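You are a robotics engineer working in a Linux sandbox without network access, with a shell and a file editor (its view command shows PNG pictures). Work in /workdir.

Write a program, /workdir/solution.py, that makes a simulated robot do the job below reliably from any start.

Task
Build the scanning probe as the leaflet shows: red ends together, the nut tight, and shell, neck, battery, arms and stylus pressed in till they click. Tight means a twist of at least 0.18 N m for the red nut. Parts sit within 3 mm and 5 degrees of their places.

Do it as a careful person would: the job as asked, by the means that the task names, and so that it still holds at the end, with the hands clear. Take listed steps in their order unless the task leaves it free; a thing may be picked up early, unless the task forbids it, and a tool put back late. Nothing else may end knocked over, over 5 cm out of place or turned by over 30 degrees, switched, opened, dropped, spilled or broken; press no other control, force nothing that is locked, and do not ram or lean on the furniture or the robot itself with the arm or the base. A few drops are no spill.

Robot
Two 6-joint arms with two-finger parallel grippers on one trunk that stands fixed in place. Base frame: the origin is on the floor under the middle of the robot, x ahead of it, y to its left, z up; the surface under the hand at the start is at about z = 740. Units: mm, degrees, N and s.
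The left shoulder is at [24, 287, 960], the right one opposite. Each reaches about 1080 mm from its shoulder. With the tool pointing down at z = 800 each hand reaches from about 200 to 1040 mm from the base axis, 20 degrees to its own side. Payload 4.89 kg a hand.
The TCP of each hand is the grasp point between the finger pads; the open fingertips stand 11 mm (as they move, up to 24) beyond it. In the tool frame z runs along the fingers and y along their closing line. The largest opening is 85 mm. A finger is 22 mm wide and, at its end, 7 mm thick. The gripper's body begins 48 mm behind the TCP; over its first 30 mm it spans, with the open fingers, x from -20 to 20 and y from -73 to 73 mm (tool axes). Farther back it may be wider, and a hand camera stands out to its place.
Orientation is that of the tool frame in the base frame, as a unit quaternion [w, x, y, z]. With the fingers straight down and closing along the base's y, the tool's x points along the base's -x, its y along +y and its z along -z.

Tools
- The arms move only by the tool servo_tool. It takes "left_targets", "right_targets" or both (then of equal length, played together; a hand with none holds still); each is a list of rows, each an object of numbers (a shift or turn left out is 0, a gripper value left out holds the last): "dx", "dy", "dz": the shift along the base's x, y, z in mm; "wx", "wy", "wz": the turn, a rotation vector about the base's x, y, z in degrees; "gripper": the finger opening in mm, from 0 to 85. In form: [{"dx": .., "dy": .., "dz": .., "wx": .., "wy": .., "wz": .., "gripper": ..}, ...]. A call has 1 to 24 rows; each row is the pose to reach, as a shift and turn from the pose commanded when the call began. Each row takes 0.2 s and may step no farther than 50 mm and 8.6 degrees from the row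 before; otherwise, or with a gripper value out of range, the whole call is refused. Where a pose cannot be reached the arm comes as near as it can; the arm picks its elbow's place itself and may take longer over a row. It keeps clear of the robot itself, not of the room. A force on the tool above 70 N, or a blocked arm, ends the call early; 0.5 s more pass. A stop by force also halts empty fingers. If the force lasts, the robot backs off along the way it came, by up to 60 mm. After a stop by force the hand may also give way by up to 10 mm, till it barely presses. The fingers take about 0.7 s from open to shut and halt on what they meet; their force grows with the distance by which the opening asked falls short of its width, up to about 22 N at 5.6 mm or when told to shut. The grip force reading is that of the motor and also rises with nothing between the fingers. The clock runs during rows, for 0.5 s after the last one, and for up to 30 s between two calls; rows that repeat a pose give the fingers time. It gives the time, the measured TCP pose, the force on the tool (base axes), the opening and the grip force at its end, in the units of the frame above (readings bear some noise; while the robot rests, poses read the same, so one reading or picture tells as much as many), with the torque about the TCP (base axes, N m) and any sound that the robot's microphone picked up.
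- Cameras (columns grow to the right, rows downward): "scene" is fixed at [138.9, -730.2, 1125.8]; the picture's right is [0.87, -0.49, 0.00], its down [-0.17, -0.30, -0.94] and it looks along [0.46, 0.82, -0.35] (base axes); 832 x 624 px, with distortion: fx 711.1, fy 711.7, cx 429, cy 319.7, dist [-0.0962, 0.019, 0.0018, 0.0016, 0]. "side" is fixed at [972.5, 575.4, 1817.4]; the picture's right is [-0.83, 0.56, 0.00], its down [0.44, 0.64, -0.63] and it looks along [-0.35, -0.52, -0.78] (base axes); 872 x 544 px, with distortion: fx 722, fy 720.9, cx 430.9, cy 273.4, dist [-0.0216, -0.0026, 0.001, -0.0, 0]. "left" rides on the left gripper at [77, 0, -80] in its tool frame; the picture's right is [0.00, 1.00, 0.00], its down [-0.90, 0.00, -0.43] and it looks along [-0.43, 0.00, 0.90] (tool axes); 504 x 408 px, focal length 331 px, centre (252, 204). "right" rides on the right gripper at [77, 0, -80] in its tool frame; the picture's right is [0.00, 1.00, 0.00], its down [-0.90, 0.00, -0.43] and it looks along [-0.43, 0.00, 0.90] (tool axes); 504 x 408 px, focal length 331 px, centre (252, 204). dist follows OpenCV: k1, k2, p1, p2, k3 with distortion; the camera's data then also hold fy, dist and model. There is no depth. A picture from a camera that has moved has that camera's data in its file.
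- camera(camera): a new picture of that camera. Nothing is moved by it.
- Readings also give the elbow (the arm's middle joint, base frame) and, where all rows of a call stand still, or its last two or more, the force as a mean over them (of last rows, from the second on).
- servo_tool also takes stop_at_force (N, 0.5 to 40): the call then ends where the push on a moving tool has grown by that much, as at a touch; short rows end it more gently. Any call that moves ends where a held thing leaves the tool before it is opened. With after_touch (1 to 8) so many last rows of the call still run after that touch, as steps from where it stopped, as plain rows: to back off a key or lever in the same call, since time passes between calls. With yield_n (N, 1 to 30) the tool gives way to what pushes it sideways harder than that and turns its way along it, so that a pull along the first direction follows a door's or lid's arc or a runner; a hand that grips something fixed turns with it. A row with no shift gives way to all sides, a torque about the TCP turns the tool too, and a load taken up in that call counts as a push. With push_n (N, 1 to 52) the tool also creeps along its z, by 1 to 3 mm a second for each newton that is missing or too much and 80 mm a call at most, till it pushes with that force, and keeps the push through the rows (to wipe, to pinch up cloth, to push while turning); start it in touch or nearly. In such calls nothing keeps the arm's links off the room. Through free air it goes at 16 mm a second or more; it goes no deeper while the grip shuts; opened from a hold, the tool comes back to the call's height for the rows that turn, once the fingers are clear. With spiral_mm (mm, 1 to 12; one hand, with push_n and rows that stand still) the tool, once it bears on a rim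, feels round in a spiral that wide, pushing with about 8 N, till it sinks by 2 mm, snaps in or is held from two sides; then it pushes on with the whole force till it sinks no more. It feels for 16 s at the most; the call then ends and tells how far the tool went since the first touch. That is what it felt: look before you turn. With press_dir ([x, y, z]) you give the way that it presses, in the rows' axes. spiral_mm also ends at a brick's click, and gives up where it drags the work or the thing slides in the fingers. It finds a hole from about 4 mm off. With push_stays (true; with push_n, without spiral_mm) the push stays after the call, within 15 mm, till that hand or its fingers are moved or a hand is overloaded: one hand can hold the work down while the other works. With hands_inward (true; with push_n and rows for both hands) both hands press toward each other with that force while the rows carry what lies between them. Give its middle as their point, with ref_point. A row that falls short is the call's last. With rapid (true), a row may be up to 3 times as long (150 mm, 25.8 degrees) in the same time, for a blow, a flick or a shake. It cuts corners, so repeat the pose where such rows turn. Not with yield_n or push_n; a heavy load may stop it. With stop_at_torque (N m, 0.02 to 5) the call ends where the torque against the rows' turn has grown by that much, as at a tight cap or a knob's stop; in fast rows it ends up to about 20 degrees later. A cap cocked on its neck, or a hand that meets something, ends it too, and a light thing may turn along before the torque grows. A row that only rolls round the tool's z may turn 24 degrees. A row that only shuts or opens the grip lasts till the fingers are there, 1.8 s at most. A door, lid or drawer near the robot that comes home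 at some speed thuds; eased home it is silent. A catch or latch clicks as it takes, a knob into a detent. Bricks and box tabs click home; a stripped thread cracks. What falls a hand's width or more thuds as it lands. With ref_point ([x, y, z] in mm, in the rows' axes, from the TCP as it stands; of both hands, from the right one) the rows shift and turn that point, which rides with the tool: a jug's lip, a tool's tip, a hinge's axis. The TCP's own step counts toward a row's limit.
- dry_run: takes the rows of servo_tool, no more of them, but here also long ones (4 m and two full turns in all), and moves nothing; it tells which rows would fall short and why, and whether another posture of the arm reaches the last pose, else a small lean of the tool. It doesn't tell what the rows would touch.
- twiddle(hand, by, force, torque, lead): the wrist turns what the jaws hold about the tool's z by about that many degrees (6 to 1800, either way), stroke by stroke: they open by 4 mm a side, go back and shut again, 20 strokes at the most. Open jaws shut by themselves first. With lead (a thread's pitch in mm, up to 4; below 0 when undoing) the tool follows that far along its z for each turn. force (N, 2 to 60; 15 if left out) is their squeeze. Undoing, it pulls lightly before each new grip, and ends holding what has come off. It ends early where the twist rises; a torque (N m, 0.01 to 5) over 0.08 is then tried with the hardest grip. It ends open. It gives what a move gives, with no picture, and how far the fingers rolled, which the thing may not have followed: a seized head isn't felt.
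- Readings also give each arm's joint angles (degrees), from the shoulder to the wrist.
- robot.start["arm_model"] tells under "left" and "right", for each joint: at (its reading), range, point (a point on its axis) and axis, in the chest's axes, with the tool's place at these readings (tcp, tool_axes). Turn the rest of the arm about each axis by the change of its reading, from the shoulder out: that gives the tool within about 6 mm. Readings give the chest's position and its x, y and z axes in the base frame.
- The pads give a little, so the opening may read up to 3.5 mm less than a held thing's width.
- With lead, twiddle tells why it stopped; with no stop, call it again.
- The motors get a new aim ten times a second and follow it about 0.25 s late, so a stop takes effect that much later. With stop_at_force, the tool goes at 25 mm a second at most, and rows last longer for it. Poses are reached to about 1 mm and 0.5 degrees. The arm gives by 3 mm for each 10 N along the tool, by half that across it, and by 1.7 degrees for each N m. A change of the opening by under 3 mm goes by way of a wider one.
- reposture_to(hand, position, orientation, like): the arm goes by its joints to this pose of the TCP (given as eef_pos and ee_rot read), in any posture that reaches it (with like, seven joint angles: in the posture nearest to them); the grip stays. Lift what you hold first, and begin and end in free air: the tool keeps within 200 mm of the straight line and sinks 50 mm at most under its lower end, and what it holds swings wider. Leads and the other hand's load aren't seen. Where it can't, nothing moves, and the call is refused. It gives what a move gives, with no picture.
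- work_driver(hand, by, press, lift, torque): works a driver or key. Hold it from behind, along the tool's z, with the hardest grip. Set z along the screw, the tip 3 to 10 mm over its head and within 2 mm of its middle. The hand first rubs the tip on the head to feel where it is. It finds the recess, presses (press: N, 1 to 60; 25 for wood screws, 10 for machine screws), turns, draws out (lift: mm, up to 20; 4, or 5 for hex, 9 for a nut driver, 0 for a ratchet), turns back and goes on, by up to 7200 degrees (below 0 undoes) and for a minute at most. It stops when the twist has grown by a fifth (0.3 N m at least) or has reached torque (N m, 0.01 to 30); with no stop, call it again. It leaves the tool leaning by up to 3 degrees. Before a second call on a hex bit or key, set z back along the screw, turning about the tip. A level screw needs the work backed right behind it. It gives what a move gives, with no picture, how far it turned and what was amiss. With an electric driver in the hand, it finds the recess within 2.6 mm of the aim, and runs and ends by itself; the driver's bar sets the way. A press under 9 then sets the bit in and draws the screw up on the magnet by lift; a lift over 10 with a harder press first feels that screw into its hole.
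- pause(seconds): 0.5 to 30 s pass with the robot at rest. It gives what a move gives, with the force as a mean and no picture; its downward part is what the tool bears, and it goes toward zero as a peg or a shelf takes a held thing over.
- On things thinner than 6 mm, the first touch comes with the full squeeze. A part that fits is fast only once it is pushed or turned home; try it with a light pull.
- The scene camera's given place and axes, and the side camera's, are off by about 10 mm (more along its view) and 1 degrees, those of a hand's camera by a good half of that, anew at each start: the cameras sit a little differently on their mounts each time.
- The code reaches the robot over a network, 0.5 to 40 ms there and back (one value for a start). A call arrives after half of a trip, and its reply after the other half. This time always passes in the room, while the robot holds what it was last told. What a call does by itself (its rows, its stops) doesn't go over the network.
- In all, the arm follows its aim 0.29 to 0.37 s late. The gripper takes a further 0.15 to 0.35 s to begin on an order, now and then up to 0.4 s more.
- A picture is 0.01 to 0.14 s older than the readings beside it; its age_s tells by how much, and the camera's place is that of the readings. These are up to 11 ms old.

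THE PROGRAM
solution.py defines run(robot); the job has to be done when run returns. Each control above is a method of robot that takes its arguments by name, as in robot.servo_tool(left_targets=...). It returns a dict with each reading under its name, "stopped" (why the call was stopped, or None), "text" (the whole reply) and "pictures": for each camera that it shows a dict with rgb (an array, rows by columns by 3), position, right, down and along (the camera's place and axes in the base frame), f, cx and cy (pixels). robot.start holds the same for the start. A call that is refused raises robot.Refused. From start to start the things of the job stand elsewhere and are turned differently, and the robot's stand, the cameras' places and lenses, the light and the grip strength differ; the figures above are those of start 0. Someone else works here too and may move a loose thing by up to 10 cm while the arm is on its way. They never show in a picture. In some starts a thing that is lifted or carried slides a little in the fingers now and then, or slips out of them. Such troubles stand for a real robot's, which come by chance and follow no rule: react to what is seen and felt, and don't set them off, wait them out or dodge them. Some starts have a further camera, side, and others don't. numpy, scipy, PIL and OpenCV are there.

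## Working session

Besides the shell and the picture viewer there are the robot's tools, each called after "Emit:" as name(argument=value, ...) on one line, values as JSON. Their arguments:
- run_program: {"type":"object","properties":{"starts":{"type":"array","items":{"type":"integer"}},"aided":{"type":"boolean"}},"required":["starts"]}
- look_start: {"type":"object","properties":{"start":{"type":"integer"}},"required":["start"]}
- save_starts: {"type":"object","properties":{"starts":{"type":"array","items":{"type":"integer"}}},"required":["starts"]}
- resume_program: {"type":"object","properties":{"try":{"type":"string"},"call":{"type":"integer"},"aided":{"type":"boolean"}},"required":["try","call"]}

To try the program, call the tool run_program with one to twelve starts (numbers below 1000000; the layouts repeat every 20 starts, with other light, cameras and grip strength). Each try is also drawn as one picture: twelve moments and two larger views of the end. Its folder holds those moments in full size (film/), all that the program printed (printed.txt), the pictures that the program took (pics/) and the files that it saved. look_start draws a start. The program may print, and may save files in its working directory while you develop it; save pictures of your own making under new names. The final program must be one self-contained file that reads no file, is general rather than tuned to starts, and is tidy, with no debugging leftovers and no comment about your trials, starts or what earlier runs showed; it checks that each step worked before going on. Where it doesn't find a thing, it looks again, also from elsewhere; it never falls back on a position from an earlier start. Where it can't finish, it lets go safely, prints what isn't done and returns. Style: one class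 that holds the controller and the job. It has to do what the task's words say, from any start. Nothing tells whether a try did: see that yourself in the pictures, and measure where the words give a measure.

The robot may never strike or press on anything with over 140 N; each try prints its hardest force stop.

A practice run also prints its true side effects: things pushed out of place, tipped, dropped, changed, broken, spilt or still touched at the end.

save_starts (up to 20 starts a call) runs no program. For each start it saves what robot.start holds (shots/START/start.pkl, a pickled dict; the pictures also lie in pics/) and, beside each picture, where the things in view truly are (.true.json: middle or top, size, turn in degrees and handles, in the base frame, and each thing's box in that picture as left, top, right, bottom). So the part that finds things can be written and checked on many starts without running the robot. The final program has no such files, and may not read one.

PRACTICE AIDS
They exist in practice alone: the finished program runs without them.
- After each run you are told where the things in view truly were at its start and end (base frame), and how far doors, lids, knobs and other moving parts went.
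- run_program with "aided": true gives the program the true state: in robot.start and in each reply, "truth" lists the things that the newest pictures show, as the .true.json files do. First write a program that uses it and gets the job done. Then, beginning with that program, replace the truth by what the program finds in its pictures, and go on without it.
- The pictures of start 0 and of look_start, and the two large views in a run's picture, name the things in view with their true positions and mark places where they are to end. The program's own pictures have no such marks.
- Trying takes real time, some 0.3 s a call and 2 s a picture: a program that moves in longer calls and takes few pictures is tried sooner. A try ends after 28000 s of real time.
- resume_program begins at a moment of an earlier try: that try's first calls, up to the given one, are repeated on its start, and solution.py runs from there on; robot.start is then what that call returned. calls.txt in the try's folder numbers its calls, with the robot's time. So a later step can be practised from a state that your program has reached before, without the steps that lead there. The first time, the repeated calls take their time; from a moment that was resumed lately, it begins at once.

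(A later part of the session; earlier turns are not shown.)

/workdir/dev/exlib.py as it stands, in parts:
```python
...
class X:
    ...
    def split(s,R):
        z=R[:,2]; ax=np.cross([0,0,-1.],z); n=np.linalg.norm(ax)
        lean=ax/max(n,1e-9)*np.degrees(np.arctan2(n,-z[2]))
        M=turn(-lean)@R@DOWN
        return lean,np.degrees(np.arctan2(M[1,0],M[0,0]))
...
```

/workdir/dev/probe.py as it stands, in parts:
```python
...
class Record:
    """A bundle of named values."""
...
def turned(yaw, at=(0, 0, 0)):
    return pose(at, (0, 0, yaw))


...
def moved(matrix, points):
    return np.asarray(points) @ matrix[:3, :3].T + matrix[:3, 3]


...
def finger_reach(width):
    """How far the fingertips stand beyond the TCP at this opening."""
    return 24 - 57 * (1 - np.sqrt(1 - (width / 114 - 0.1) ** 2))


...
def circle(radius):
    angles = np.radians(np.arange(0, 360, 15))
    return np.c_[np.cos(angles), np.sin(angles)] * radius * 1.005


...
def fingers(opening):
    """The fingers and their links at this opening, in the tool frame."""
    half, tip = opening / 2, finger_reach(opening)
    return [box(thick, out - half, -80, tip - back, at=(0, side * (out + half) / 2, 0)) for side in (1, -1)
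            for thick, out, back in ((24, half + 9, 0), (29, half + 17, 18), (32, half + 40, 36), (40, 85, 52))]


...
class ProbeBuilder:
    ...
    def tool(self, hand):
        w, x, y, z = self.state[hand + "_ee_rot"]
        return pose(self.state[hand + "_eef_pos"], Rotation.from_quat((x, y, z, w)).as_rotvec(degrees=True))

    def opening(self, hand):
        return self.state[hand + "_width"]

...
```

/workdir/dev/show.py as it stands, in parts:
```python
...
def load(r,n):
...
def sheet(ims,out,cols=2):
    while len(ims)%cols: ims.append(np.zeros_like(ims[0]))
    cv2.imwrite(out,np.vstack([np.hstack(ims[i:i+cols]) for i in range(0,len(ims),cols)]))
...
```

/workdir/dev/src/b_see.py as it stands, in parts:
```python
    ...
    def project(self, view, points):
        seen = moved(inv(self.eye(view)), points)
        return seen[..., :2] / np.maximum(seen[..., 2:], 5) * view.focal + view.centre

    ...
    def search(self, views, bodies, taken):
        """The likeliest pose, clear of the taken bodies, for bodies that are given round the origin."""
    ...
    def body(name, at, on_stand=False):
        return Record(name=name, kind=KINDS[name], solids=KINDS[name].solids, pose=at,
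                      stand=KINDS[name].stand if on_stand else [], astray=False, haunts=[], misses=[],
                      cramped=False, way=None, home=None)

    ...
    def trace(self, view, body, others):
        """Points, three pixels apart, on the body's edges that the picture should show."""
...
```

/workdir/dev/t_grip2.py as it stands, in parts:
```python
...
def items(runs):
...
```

```bash
cd /workdir/dev; export OMP_NUM_THREADS=1; python3 - <<'EOF'
import pickle
for n in (14,15,16):
    d=pickle.load(open(f'../runs/030_start161/v{n:03d}.pkl','rb'))
    print(n,[(t['name'],t['centre'],t['yaw']) for t in d['truth'] if t['name'].split()[-1] in ('hub','base','neck')], [(b[0],b[1][:3,3].round(1)) for b in d['loose'] if b[0]=='hub'])
EOF
K=1.2 python3 show.py /tmp/m.png 030_start161:15 030_start161:16 030_start163:27 030_start163:28; cat show.py | head -40
```

```text
14 [('scanner base', [597.0, 24.0, 755.0], 88.0), ('target hub', [523.0, 39.0, 751.0], 103.0), ('scanner neck', [671.0, -32.0, 790.0], 169.0)] [('hub', array([530.6,  47.1, 740. ]))]
15 [('scanner base', [597.0, 24.0, 755.0], 88.0), ('target hub', [523.0, 39.0, 751.0], 103.0), ('scanner neck', [671.0, -32.0, 790.0], 169.0)] [('hub', array([522.3,  38.9, 740. ]))]
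16 [('scanner base', [597.0, 24.0, 755.0], 88.0), ('target hub', [459.0, 36.0, 751.0], 102.0), ('scanner neck', [671.0, -32.0, 790.0], 169.0)] [('hub', array([522.3,  38.9, 740. ]))]
"""show.py out run n n ... : pictures with the model drawn as it was believed AFTER that picture (or before, with 'b')."""
import sys,pickle,os; sys.path.insert(0,'/workdir/dev'); from probe import *
def rundir(r):
    import glob; return sorted(glob.glob(f'/workdir/runs/{r}*'))[0]
def load(r,n):
    d=pickle.load(open(f'{rundir(r)}/v{n:03d}.pkl','rb')); st=pickle.load(open(f'{rundir(r)}/start.pkl','rb'))
    b=ProbeBuilder(Record(start=st)); b.state=d['state']; b.mount=d['mount']; b.mount_error=d['err']; b.tint=d['tint']
    def B(x):
        o=b.body(x[0],x[1],x[2]); o.grip=x[3]; return o
    b.loose=[B(x) for x in d['loose']]; b.built=[B(x) for x in d['built']]
    v=b.view_of(d['hand'],d['picture']); v.rgb=d['picture']['rgb']; v.truth=d['truth']
    if int(r[:3])<20: v.camera=b.camera_pose(d['picture']); v.tool=v.fingers.pose=v.camera@inv(b.mount[v.hand])
    for h,x in d['held'].items():
        o=next(o for o in b.loose+b.built if o.name==x[0] and np.allclose(o.pose,x[1])); b.held[h]=o; o.pose=b.tool(h)@o.grip
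    return b,v
def draw(b,v,bodies=None,k=2,gain=1.0):
    im=cv2.resize(np.uint8(255*(v.rgb/255.)**gain),None,fx=k,fy=k,interpolation=cv2.INTER_CUBIC)[...,::-1].copy(); al=b.loose+b.built
    for o in al if bodies is None else bodies:
        t=b.trace(v,o,[x for x in al if x is not o])
        for p in t.pixels: cv2.circle(im,tuple(np.int32((p+0.5)*k)),0,(0,255,255) if any(o is x for x in b.held.values()) else (0,255,0),-1)
    return im
def sheet(ims,out,cols=2):
    while len(ims)%cols: ims.append(np.zeros_like(ims[0]))
    cv2.imwrite(out,np.vstack([np.hstack(ims[i:i+cols]) for i in range(0,len(ims),cols)]))
if __name__=='__main__':
    ims=[]; a=sys.argv[2:]; k=float(os.environ.get('K',1.5))
    for x in a:
        r,n=x.split(':'); b,v=load(r,int(n)); im=draw(b,v,k=k,gain=0.75); cv2.putText(im,x,(5,20),0,0.6,(255,255,255),2); ims.append(im)
    sheet(ims,sys.argv[1],int(os.environ.get('C',2)))
```

View /tmp/m.png

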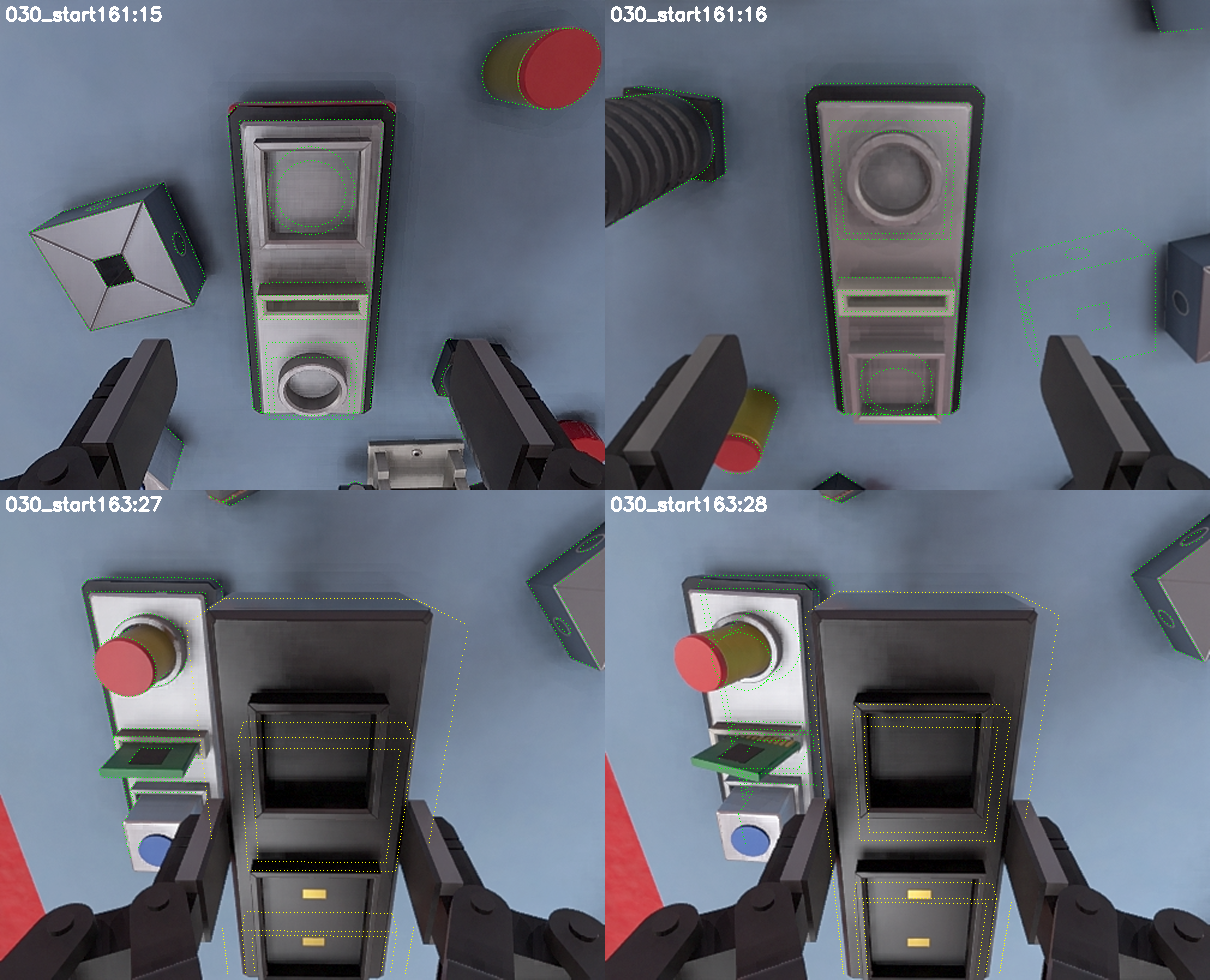

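```bash
cd /workdir/dev; export OMP_NUM_THREADS=1; grep -n "LOOK" ../runs/030_start162/log.txt | sed -n 42,60p | cut -c1-60; cat > t_fing.py <<'EOF'
from show import *
ims=[]
for x in sys.argv[1:]:
    r,n=x.split(':'); b,v=load(r,int(n)); k=3
    im=cv2.resize(np.uint8(255*(v.rgb/255.)**0.55),None,fx=k,fy=k,interpolation=cv2.INTER_CUBIC)[...,::-1].copy()
    o=OTHER[v.hand]; T=b.tool(o)
    f=Record(pose=T,solids=fingers(b.opening(o)),stand=[]); t=b.trace(v,f,[])
    for p in t.pixels: cv2.circle(im,tuple(np.int32((p+0.5)*k)),1,(0,255,0),-1)
    ims.append(im[:800,300:1250])
sheet(ims,'/tmp/m.png',2)
EOF
```

```text
509: 583.5      LOOK 42 left shell [409.0, 203.0, 782.0] -90
526: 593.8         LOOK 43 left shell [409.0, 203.0, 782.0] 
536: 609.0       LOOK 44 left shell [401.0, 211.0, 782.0] -1
545: 614.6       LOOK 45 left shell [401.0, 211.0, 782.0] -1
553: 625.2      LOOK 46 right shell [401.0, 211.0, 782.0] -1
570: 642.4      LOOK 47 right shell [401.0, 211.0, 782.0] -1
588: 652.6      LOOK 48 right shell [401.0, 211.0, 782.0] -1
607: 665.8         LOOK 49 left shell [401.0, 211.0, 782.0] 
618: 680.4       LOOK 50 left shell [410.0, 219.0, 782.0] 91
627: 684.1       LOOK 51 left shell [410.0, 219.0, 782.0] 91
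635: 694.3      LOOK 52 right shell [410.0, 219.0, 782.0] 91
652: 711.3      LOOK 53 right shell [410.0, 219.0, 782.0] 91
669: 719.8      LOOK 54 right shell [410.0, 219.0, 782.0] 91
688: 731.0         LOOK 55 left shell [410.0, 219.0, 782.0] 
700: 746.1       LOOK 56 left shell [419.0, 211.0, 782.0] 0.
709: 751.7       LOOK 57 left shell [419.0, 211.0, 782.0] 0.
717: 762.0      LOOK 58 right shell [419.0, 211.0, 782.0] 0.
734: 778.8      LOOK 59 right shell [419.0, 211.0, 782.0] 0.
752: 788.8      LOOK 60 right shell [419.0, 211.0, 782.0] 0.
```

```bash
cd /workdir/dev; export OMP_NUM_THREADS=1; python3 t_fing.py 030_start162:47 030_start162:48
```

```text
(no output)
```

View /tmp/m.png

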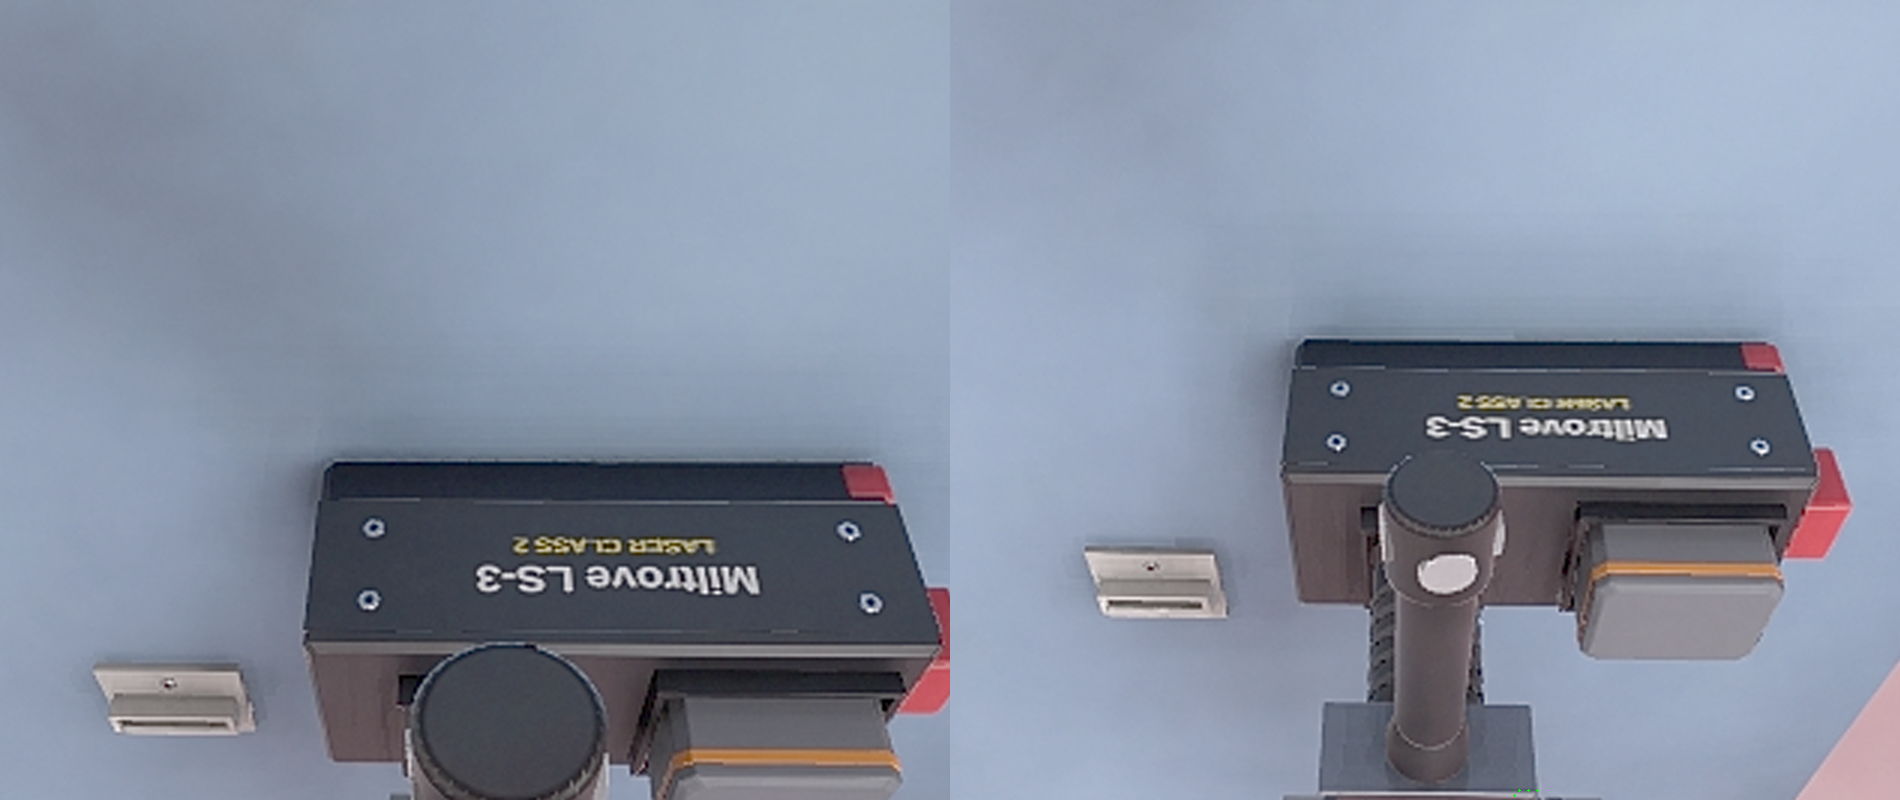

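```bash
cd /workdir/dev; export OMP_NUM_THREADS=1; cat > t_fing.py <<'EOF'
from show import *
ims=[]
for x in sys.argv[1:]:
    r,n=x.split(':'); b,v=load(r,int(n)); k=5
    im=cv2.resize(np.uint8(255*(v.rgb/255.)**0.55),None,fx=k,fy=k,interpolation=cv2.INTER_CUBIC)[...,::-1].copy()
    w=b.opening(v.hand); h,tip=w/2,finger_reach(w)
    for back in (0,5,10,15,20,25,30,36,45):
        for out in (0,7,10,13,16,20,25,30):
            for X,c in ((11,(0,255,0)),):
                p=b.project(v,moved(v.tool,(X,-(h+out),tip-back))); cv2.circle(im,tuple(np.int32((p+0.5)*k)),2,c if out in (0,7) else (0,255,255) if out in (13,20) else (0,0,255),-1)
    ims.append(im[1240:,:950]); print(w)
sheet(ims,'/tmp/m.png',2)
EOF
python3 t_fing.py 030_start162:2 030_start163:27
```

```text
84.9
56.3
```

View /tmp/m.png

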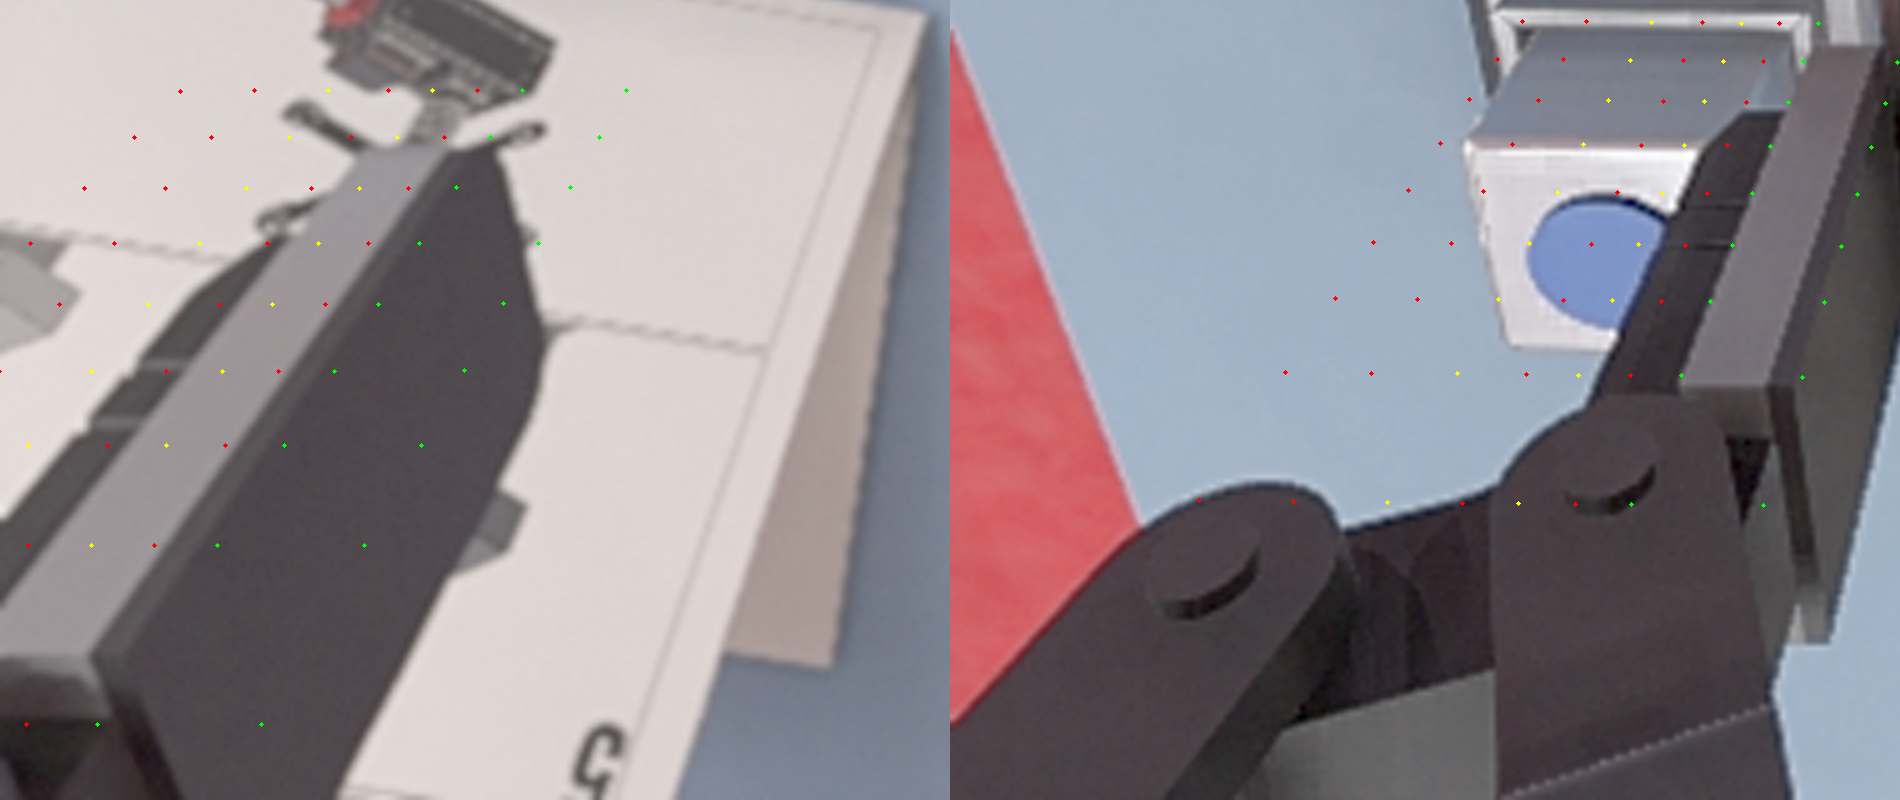

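```bash
cd /workdir/dev; export OMP_NUM_THREADS=1; python3 - <<'EOF'
import re,glob,collections,numpy as np
S=collections.defaultdict(list); big=[]
for f in sorted(glob.glob('/workdir/runs/0[23]*_start*/log.txt')):
    L=open(f).read().split('\n')
    for i,l in enumerate(L):
        if '> check_grip' in l:
            m=re.search(r'fit (\d+) (\w+) 1 ([\d.]+) .* d \[([^\]]*)\]',L[i+1])
            if m:
                d=np.array(m[4].split(),float); S[m[2]].append(float(m[3]))
                if np.linalg.norm(d)>2.5 or float(m[3])<0.36: big.append((f.split('/')[-2],m[1],m[2],m[3],d))
for k,v in S.items(): print(k,len(v),np.percentile(v,[0,5,25,50,100]).round(2))
for b in big: print(*b)
EOF
cat > t_flip.py <<'EOF'
from show import *
import glob,re
np.set_printoptions(precision=2,suppress=True,linewidth=200)
for f in sorted(glob.glob('/workdir/runs/0[23][04589]_start1*/log.txt')):
    r=f.split('/')[-2]; T=open(f).read(); out=[]
    n=int(re.search(r'refind (\d\d) base [^\n]*\n[^\n]*< approach True',T)[1]); n2=int(re.search(r'fit (\d+) base 1',T)[1]); n0=int(re.search(r'refind (\d+) base',T)[1])
    err=load(r,n)[0].mount_error
    for k in (n0,n,n2):
        b,v=load(r,k); b.mount_error=err; t=next(t for t in v.truth if t['name']=='scanner base'); sh=[]
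        rest=[o for o in (load(r,n)[0].loose) if o.name!='base']
        for flip in (0,180):
            o=b.body('base',turned(t['yaw']+flip,(*t['centre'][:2],TABLE))); sh.append(b.fit([v],[o],others=rest))
        out.append(sh)
    print(r,np.array(out).ravel())
EOF
python3 t_flip.py
```

```text
arm 115 [0.15 0.49 0.58 0.62 0.73]
stylus 32 [0.19 0.61 0.74 0.81 0.88]
camera 39 [0.7  0.77 0.84 0.87 0.92]
neck 28 [0.6  0.6  0.65 0.72 0.85]
battery 27 [0.79 0.8  0.84 0.85 0.93]
laser 26 [0.68 0.7  0.72 0.76 0.85]
shell 37 [0.25 0.31 0.49 0.52 0.66]
nut 25 [0.82 0.87 0.88 0.88 0.89]
board 26 [0.49 0.51 0.55 0.66 0.81]
hub 27 [0.73 0.73 0.78 0.8  0.86]
021_start6006 202 arm 0.30 [0.  0.1 0.2]
023_start7008 61 hub 0.79 [ 0.6 -0.3 -6.9]
025_start5010 247 stylus 0.19 [0. 0. 0.]
026_start9005 18 shell 0.32 [ 0.5  0.4 -9.4]
027_start9036 21 arm 0.15 [0. 0. 0.]
028_start9024 121 arm 0.22 [0. 0. 0.]
030_start163 24 camera 0.84 [-0.5 -0.6 -4.5]
030_start163 27 shell 0.26 [  0.5   0.8 -10.3]
030_start163 28 shell 0.49 [  0.2  -1.6 -11.9]
030_start163 53 shell 0.25 [ 0.6  1.3 -8. ]
030_start163 54 shell 0.50 [ -0.8  -1.6 -11.6]
024_start150 [0.88 0.71 0.78 0.59 0.81 0.61]
024_start151 [0.74 0.6  0.86 0.63 0.77 0.58]
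024_start152 [0.79 0.64 0.79 0.61 0.78 0.56]
024_start153 [0.8  0.63 0.78 0.63 0.77 0.66]
028_start154 [0.82 0.7  0.75 0.55 0.82 0.65]
028_start155 [0.82 0.65 0.88 0.64 0.82 0.66]
029_start156 [0.85 0.68 0.75 0.58 0.76 0.65]
029_start157 [0.81 0.73 0.8  0.59 0.79 0.59]
030_start158 [0.82 0.63 0.82 0.6  0.69 0.5 ]
030_start159 [0.74 0.6  0.81 0.6  0.78 0.6 ]
030_start160 [0.84 0.71 0.78 0.64 0.83 0.67]
030_start161 [0.79 0.62 0.81 0.64 0.81 0.6 ]
030_start162 [0.81 0.65 0.84 0.57 0.71 0.53]
030_start163 [0.7  0.55 0.8  0.57 0.82 0.64]
030_start164 [0.65 0.58 0.72 0.46 0.7  0.5 ]
030_start165 [0.71 0.55 0.86 0.6  0.77 0.58]
```

```bash
cd /workdir/dev/src; wc -l *.py; cat a_head.py c_class.py
```

```text
  332 a_head.py
  429 b_see.py
   37 c_class.py
  152 d_move.py
  688 e_job.py
    2 f_run.py
 1640 total
"""Builds the scanning probe of the leaflet, working from the two hand cameras and from touch.

Poses are 4 x 4 matrices in the base frame (mm, degrees). A part is modelled as a few convex
solids. It is found by matching the colours of that model and measured by matching its edges.
"""
import re
from functools import lru_cache
from itertools import product

import cv2
import numpy as np
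from numpy.linalg import inv, norm
from scipy.spatial import cKDTree
from scipy.spatial.transform import Rotation

TABLE = 740.0
SIDE = {"left": 1, "right": -1}
OTHER = {"left": "right", "right": "left"}
UP = np.array([0.0, 0.0, 1.0])
LYING, ON_SIDE, UPSIDE_DOWN = (0, 90, 0), (90, 0, 0), (180, 0, 0)
ROUGHLY = 50  # how far a hand may fall short of a pose that needn't be exact
STIFFNESS = 2.5  # N for each mm that the hand is held back from its aim
BARE, TAKEN, PLAIN, DARK, RED, BLUE, GREEN, YELLOW, ORANGE, ANY = range(1, 11)
SURE, LIKELY = 0.42, 0.25  # a search ends at the first score and fails under the second
STATIONS = (480, 330), (700, 330), (700, 110), (480, 110)  # whence each hand looks over its side of the table
FURTHER_STATIONS = (380, 20), (380, 460), (600, 220), (780, 220)
SHOULDERS = {hand: np.array([60, 420 * side, 960]) for hand, side in SIDE.items()}
PARKED = {hand: np.array([420, 480 * side, 1020]) for hand, side in SIDE.items()}
WRIST = (0, 0, -242)  # in the tool frame
CHART_CORNER, CHART_CELL, CHART_SHAPE = np.array([150.0, -700.0]), 2.5, (560, 400)

# How far a fit may shift and turn a pose, along and about x, y and z.
ON_TABLE = (5, 5, 0.05, 0.02, 0.02, 5)
UNTURNED = (5, 5, 0.05, 0.02, 0.02, 0.02)
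UNTOUCHED = (1, 1, 0.05, 0.02, 0.02, 0.15)
PERCHED = (5, 5, 3, 6, 6, 5)
AFLOAT = (5, 5, 10, 1, 1, 5)
IN_FINGERS = (0.8, 0.5, 0.6, 0.2, 1.0, 0.5)
IN_SOCKET = (0.6, 0.6, 0.6, 1, 1, 1.5)
ON_PEG = (0.6, 0.6, 0.2, 0.02, 0.02, 1.5)
ON_MOUNT = (5, 5, 8, 1, 1, 1)


class Record:
    """A bundle of named values."""

    def __init__(self, **values):
        vars(self).update(values)


def pose(at=(0, 0, 0), spin=(0, 0, 0)):
    matrix = np.eye(4)
    matrix[:3, :3] = Rotation.from_rotvec(np.array(spin, float), degrees=True).as_matrix()
    matrix[:3, 3] = at
    return matrix


def turned(yaw, at=(0, 0, 0)):
    return pose(at, (0, 0, yaw))


def pointing(at, yaw, lean=0):
    """A tool pose with the fingers down; a lean below 0 tips the hand toward its camera's side."""
    return turned(yaw, at) @ pose(spin=(0, 180 + lean, 0))


def posed(stance):
    """The tool pose for a place, a lean about two level axes and a yaw."""
    return turned(stance[5], stance[:3]) @ pose(spin=(*stance[3:5], 0)) @ pose(spin=(0, 180, 0))


def shifted(matrix, by):
    return pose(by) @ matrix


def at_level(matrix, level):
    return shifted(matrix, UP * (level - matrix[2, 3]))


def moved(matrix, points):
    return np.asarray(points) @ matrix[:3, :3].T + matrix[:3, 3]


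def about(point, spin):
    """The motion that turns things round this point."""
    return pose(point, spin) @ pose(-np.asarray(point))


def levelled(matrix):
    """The pose, turned by the least that brings one of its axes upright."""
    axis = matrix[:3, np.abs(matrix[2, :3]).argmax()]
    hinge = np.cross(axis, UP) * np.sign(axis[2])
    return about(matrix[:3, 3], unit(hinge) * np.degrees(np.arcsin(norm(hinge)))) @ matrix


def unrolled(matrix):
    """The pose, rolled about its x axis till its y axis is level."""
    return matrix @ pose(spin=(-np.degrees(np.arctan2(matrix[2, 1], matrix[2, 2])), 0, 0))


def spin_of(matrix):
    return Rotation.from_matrix(matrix[:3, :3]).as_rotvec(degrees=True)


def yaw_of(matrix):
    return np.degrees(np.arctan2(matrix[1, 0], matrix[0, 0]))


def apart(first, second):
    """The distance and the angle between two poses."""
    return norm(first[:3, 3] - second[:3, 3]), norm(spin_of(inv(first) @ second))


def wrapped(angle):
    return (angle + 180) % 360 - 180


def unit(vectors):
    return vectors / np.maximum(norm(vectors, axis=-1, keepdims=True), 1e-12)


def ramp(values, zero, one):
    return np.clip((values - zero) / (one - zero), 0, 1)


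def grid(xs, ys):
    return np.stack(np.meshgrid(xs, ys, indexing="ij"), -1).reshape(-1, 2)


def square(span, step):
    """Offsets on a square grid."""
    steps = np.arange(-span, span + 0.1, step)
    return grid(steps, steps)


def score(match):
    return match.score


def thinned(items, most):
    return items[np.linspace(0, len(items) - 1, min(len(items), most)).astype(int)]


def passing(solid, start, ways):
    """Which of the rays from start come near the solid."""
    return (ways @ (solid.middle - start)) ** 2 > norm(solid.middle - start) ** 2 - solid.radius ** 2


def finger_reach(width):
    """How far the fingertips stand beyond the TCP at this opening."""
    return 24 - 57 * (1 - np.sqrt(1 - (width / 114 - 0.1) ** 2))


def lowest_tip(tool, width):
    """The level of the fingers' lowest corner when they hold something this wide."""
    return tool[2, 3] + finger_reach(width) * tool[2, 2] - 12 * abs(tool[2, 0])


def rectangle(length, width, corner=0.0):
    x, y, cut = length / 2, width / 2, max(corner, 0.01)
    half = np.array([(x, y - cut), (x - cut, y), (cut - x, y), (-x, y - cut)])
    return np.r_[half, -half]


def circle(radius):
    angles = np.radians(np.arange(0, 360, 15))
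    return np.c_[np.cos(angles), np.sin(angles)] * radius * 1.005


def loft(sections, at=(0, 0, 0), spin=(0, 0, 0), top=PLAIN, side=ANY, shade=DARK, creases=()):
    """A convex solid through (outline, height) sections; the edges of crease sections always show."""
    frame = pose(at, spin)
    rings = moved(frame, [np.c_[outline, np.full(len(outline), z)] for outline, z in sections])
    following = np.roll(rings, -1, 1)
    walls = unit(np.cross(following[1:] - rings[:-1], rings[1:] - following[:-1]))
    lid = np.broadcast_to(frame[:3, 2], rings[:1].shape)
    faces = np.r_[-lid, walls, lid]
    edges = np.stack([np.r_[rings, rings[:-1]], np.r_[following, rings[1:]],
                      np.r_[faces[:-1], walls], np.r_[faces[1:], np.roll(walls, 1, 1)]], 2)
    creased = np.zeros(edges.shape[:2], bool)
    creased[list(creases)] = True
    corners = rings.reshape(-1, 3)
    normals = np.r_[walls.reshape(-1, 3), -lid[0, :1], lid[0, :1]]
    return Record(corners=corners, edges=edges.reshape(-1, 4, 3), creased=creased.ravel(), normals=normals,
                  levels=(corners @ normals.T).max(0), middle=corners.mean(0),
                  radius=norm(corners - corners.mean(0), axis=1).max(), top=top, side=side, shade=shade)


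def bevelled(outline, low, high, bevel, foot, **looks):
    sections = [(outline(0), low + foot), (outline(0), high - bevel)]
    return loft([(outline(foot), low)] * (foot > 0) + sections + [(outline(bevel), high)] * (bevel > 0), **looks)


def box(length, width, low, high, bevel=0.0, foot=0.0, corner=0.0, **looks):
    return bevelled(lambda inset: rectangle(length - 2 * inset, width - 2 * inset, corner - inset),
                    low, high, bevel, foot, **looks)


def rod(radius, low, high, bevel=0.0, foot=0.0, **looks):
    return bevelled(lambda inset: circle(radius - inset), low, high, bevel, foot, **looks)


def decal(outline, height, **looks):
    return loft([(outline, height), (outline, height + 0.02)], **looks)


def cradle(rails, radius, width, height):
    """A pale stand for a lying rod: a plate with two rails across, each with a post on either side of the rod."""
    solids = [box(np.ptp(rails) + 10, width, -height, 4.3 - height, at=(np.mean(rails), 0, 0), shade=PLAIN)]
    for x in rails:
        solids += [box(5.5, width, 4.3 - height, -radius, at=(x, 0, 0), shade=PLAIN)]
        solids += [box(5, 4, -radius, 0, at=(x, side * (radius + 3), 0), shade=PLAIN) for side in (1, -1)]
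    return solids


def fingers(opening):
    """The fingers and their links at this opening, in the tool frame."""
    half, tip = opening / 2, finger_reach(opening)
    return [box(thick, out - half, -80, tip - back, at=(0, side * (out + half) / 2, 0)) for side in (1, -1)
            for thick, out, back in ((24, half + 9, 0), (29, half + 17, 18), (32, half + 40, 36), (40, 85, 52))]


@lru_cache(None)
def underside(opening):
    """Points all over what a hand, with its camera, turns toward the table, and up the walls of its bulk."""
    bulk, points = [box(90, 90, -200, -78), box(80, 56, -110, -58, at=(65, 0, 0))], []
    for solid in fingers(opening) + bulk:
        low, high = solid.corners.min(0), solid.corners.max(0)
        spots = grid(*(np.linspace(low[axis], high[axis], int(high[axis] - low[axis]) // 7 + 2) for axis in (0, 1)))
        rim = spots[((spots == low[:2]) | (spots == high[:2])).any(1)]
        points.append(np.c_[spots, np.full(len(spots), high[2])])
        points += [np.c_[rim, np.full(len(rim), z)] for z in np.arange(low[2], high[2] - 9, 20) if solid in bulk]
    return np.concatenate(points)


def grasp_at(tool, width, gap=14):
    """A tool pose in a part's frame, the part's width there, and the opening with which the fingers go round it."""
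    return Record(pose=tool, width=width, opening=round(width + gap))


def from_above(tips, width, yaws=(0,)):
    """Grasps with the fingertips this high over the part's underside."""
    return [grasp_at(pointing((0, 0, tips + finger_reach(width)), yaw), width) for yaw in yaws]


def from_behind(x, depth, width, lean):
    """A leaning grasp on a lying rod, with the fingers' lower corner at x and this far under the axis."""
    return [grasp_at(pointing((x, 0, -depth), 0, lean) @ pose((-11, 0, -finger_reach(width))), width)]


def kind(solids, grasps, seats, depth, sides=1, clear=None, clicks=False, cue=None, rests=((0, 0, 0),),
         stand=(), way_in=-UP, peek=0, falls=()):
    """A kind of part: it looks alike from so many sides, meets its socket's rim depth short of its seat,
    is free of everything at clear, waits at rests (on a stand, if any) and can topple by the turns in falls."""
    return Record(solids=solids, grasps=grasps, seats=seats, depth=depth, sides=sides, clear=clear or depth,
                  clicks=clicks, cue=cue, rests=[pose(rest) for rest in rests], stand=list(stand),
                  way_in=np.array(way_in, float), is_rod=bool(way_in[0]), peek=peek, falls=list(falls))


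# Offsets at which a socket is tried, the nearest first.
FEELERS = [(radius * np.cos(angle), radius * np.sin(angle)) for radius, count in ((0, 2), (0.9, 6), (0, 1), (1.8, 9))
           for angle in np.linspace(0, 2 * np.pi, count, endpoint=False)]
PITCH, THREAD = 1.25, 6.5  # the nut's pitch, and how far over its seat it meets the thread
NECK_X, HUB_Z = -32.3, 123.6
HALF_HUB, ARM_Z = 22.9, HUB_Z + 11
SHELL_FROM_ABOVE, SHELL_FROM_THE_FRONT = pointing((50, 0, 64), 180), pointing((62, 0, 54), 180, -40)
KINDS = {
    "camera": kind(
        [box(30, 30, 0, 28.8, 1.4, 1.4, 1.4), rod(9, 28.8, 30.4, top=BLUE, side=BLUE),
         decal(circle(10), -0.02, top=ANY)],
        from_above(12, 30), [pose((42.1, 0, 21.2))], 7, sides=4, cue=BLUE, falls=[ON_SIDE, UPSIDE_DOWN]),
    "board": kind(
        [box(4.1, 33.8, 0, 32, 0.6, 0.6, 0.6, top=GREEN, side=GREEN), box(4.5, 14, 13.8, 26, top=PLAIN),
         box(4.3, 30.5, 1, 7, top=YELLOW)],
        from_above(13, 4, [90]), [pose((0, 0, 21.2))], 9, sides=2, cue=GREEN, rests=[(0, 0, 4)],
        stand=[box(39.7, 47.9, -4, 0.9), box(11.2, 41.4, 0.9, 9.7, side=PLAIN)], falls=[LYING]),
    "shell": kind(
        [box(139.6, 55.4, 0, 43.9, 2.1), decal(rectangle(132, 48), -0.02, top=ANY),
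         box(34.5, 34.5, 43.9, 51.5, at=(-32.5, 0, 0), creases=[1]),
         decal(rectangle(29.6, 29.6), 51.3, at=(-32.5, 0, 0)),
         box(55, 40.7, 43.9, 49.8, at=(35, 0, 0), top=ANY, creases=[1]),
         decal(rectangle(51, 35.7), 49.6, at=(35, 0, 0)),
         box(17.4, 24.1, 12.2, 36.3, 0.9, 0.9, 0.9, at=(76.5, 0, 0), top=RED, side=RED),
         decal(circle(4.4), 85.2, at=(0, 0, 24.3), spin=LYING, top=ANY)],
        from_above(15, 56, [0, 180]), [pose((0, 0, 16))], 5.3, clear=38, clicks=True, peek=70,
        falls=[ON_SIDE, (-90, 0, 0), (0, -90, 0), UPSIDE_DOWN]),
    "stylus": kind(
        [rod(3, -9.6, 0, 0.8, spin=LYING),
         loft([(circle(2), -43.4), (circle(8.1), -37.5), (circle(8.4), -10.4), (circle(7.8), -9.6)], spin=LYING),
         rod(1.7, -76, -43.4, spin=LYING, top=ANY),
         loft([(circle(2.9 * np.cos(angle)), 2.9 * np.sin(angle) - 75.8) for angle in np.linspace(-1.2, 1.2, 5)],
              spin=LYING, top=RED, side=RED)],
        from_behind(-27.3, 3, 16, -41), [turned(180, (75.6, 0, 40.3))], 9.6, clicks=True, rests=[(30, 0, 24.2)],
        stand=cradle((-14, -34), 8.3, 37, 24.2), way_in=(1, 0, 0)),
    "arm": kind(
        [rod(3.9, -11.4, 0, 0.6, spin=LYING),
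         loft([(circle(7.2), -22.9), (circle(9.1), -12.2), (circle(8.6), -11.4)], spin=LYING, top=DARK, side=DARK),
         rod(6.4, -71.7, -23.3, spin=LYING, top=DARK, side=DARK),
         rod(8.7, -91, -71.7, 1.2, 0.3, spin=LYING, top=TAKEN)]
        + [rod(4.9, 8, 9, at=(-82, 0, 0), spin=(roll, 0, 0), top=ANY) for roll in (0, 90, 180, 270)],
        from_behind(-52.7, 13, 14, -30),
        [turned(yaw, (NECK_X, 0, ARM_Z)) @ pose((11.4 - HALF_HUB, 0, 0)) for yaw in (270, 0, 90, 180)],
        11.4, clicks=True, rests=[(46, 50.3 * place, 23.4) for place in (1.5, 0.5, -0.5, -1.5)],
        stand=cradle((-27.5, -66), 6.4, 50, 23.4), way_in=(1, 0, 0)),
    "nut": kind(
        [rod(13.5, 5.5, 16.8, 1, 1, top=RED, side=RED), decal(circle(4.2), 16.8, top=DARK),
         rod(8.4, 0, 5.5, 0, 0.9, top=ANY)],
        from_above(4, 27), [pose((NECK_X, 0, HUB_Z + 22))], 14.4, sides=12, cue=RED,
        falls=[ON_SIDE, (48, 0, 0), UPSIDE_DOWN]),
    "laser": kind(
        [rod(10.8, 0, 27.8, 0, 1.7, top=YELLOW, side=ANY), rod(10.7, 27.8, 30.3, top=RED, side=RED)],
        from_above(12, 22), [pose((-43, 0, 21.2))], 7, sides=12, cue=RED, falls=[ON_SIDE, UPSIDE_DOWN]),
    "base": kind(
        [box(140.2, 56.2, 0, 16.4, 0.8, 4.2, 3.4, top=ANY), box(131.1, 47.1, 16.4, 21.4, 1.5),
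         rod(14.6, 21.4, 28.1, 0.6, at=(-43, 0, 0)), decal(circle(11.5), 27.9, at=(-43, 0, 0)),
         box(10.8, 41, 21.4, 30.3, creases=[1]), decal(rectangle(6.6, 36.3), 30.3),
         box(37, 37, 21.4, 28, at=(42.1, 0, 0)), decal(rectangle(32.6, 32.6), 27.8, at=(42.1, 0, 0))],
        from_above(3, 56, [0, 180]), [pose()], 0),
    "hub": kind(
        [box(45.6, 45.6, 0, 22.2, creases=[1]), decal(rectangle(11.7, 11.7), 22.2, top=DARK)]
        + [decal(circle(4.3), HALF_HUB, at=(0, 0, 10.9), spin=spin_of(turned(yaw) @ pose(spin=LYING)))
           for yaw in (0, 90, 180, 270)],
        from_above(5, 46), [pose((NECK_X, 0, HUB_Z))], 20, sides=4, clear=38, falls=[ON_SIDE]),
    "battery": kind(
        [box(48.1, 34.2, 0, 26.8, 2.6, 1.3, 3.2),
         box(48.7, 34.9, 18, 21.6, corner=3.1, top=ANY, side=ORANGE, creases=[1])],
        from_above(10, 34), [pose((35, 0, 59.5))], 6, sides=2, clicks=True, falls=[ON_SIDE, LYING, UPSIDE_DOWN]),
    "neck": kind(
        [box(28.1, 28.1, 0, 10.8, 1.9, 1.9, 1.9, top=DARK, side=DARK), rod(14.3, 10.8, 64.7, 2.5, top=TAKEN, side=DARK),
         box(10.9, 10.9, 64.7, 84, 1, 0, 1, top=TAKEN), rod(3.8, 84, 100.5, 0.7)],
        from_above(66.5, 11), [pose((NECK_X, 0, 59.5))], 7.5, sides=4, clicks=True, cue=DARK, falls=[ON_SIDE]),
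}
class ProbeBuilder:
    """The controller and the job."""

    def __init__(self, robot):
        self.robot, self.state = robot, robot.start
        self.mount = {hand: inv(self.tool(hand)) @ self.camera_pose(robot.start["pictures"][hand]) for hand in SIDE}
        self.mount_error = {hand: pose() for hand in SIDE}
        self.tint, self.sounds = {}, []
        self.loose, self.built, self.stands = [], [], []
        self.held, self.steadying = dict.fromkeys(SIDE), set()
        self.aim = {hand: self.tool(hand) for hand in SIDE}
        self.fixtures, self.open_table = np.zeros(CHART_SHAPE, np.float32), np.ones(CHART_SHAPE)

    # ---- Readings ----

    def order(self, control, **arguments):
        """Calls one of the robot's controls; tells why it stopped early, if it did."""
        self.state = self.listen(getattr(self.robot, control)(**arguments))
        return self.state["stopped"]

    def listen(self, reply):
        self.sounds += re.findall(r"\w+", " ".join(re.findall(r"heard: (.*)", reply["text"])))
        return reply

    def tool(self, hand):
        w, x, y, z = self.state[hand + "_ee_rot"]
        return pose(self.state[hand + "_eef_pos"], Rotation.from_quat((x, y, z, w)).as_rotvec(degrees=True))

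    def opening(self, hand):
        return self.state[hand + "_width"]

    def catches(self):
        """How many catches have been heard to take, less those heard to let go."""
        return self.sounds.count("snap") - self.sounds.count("pop")

    def force(self, hand):
        return np.array(self.state.get(hand + "_mean force") or self.state[hand + "_ft_force"], float)
```

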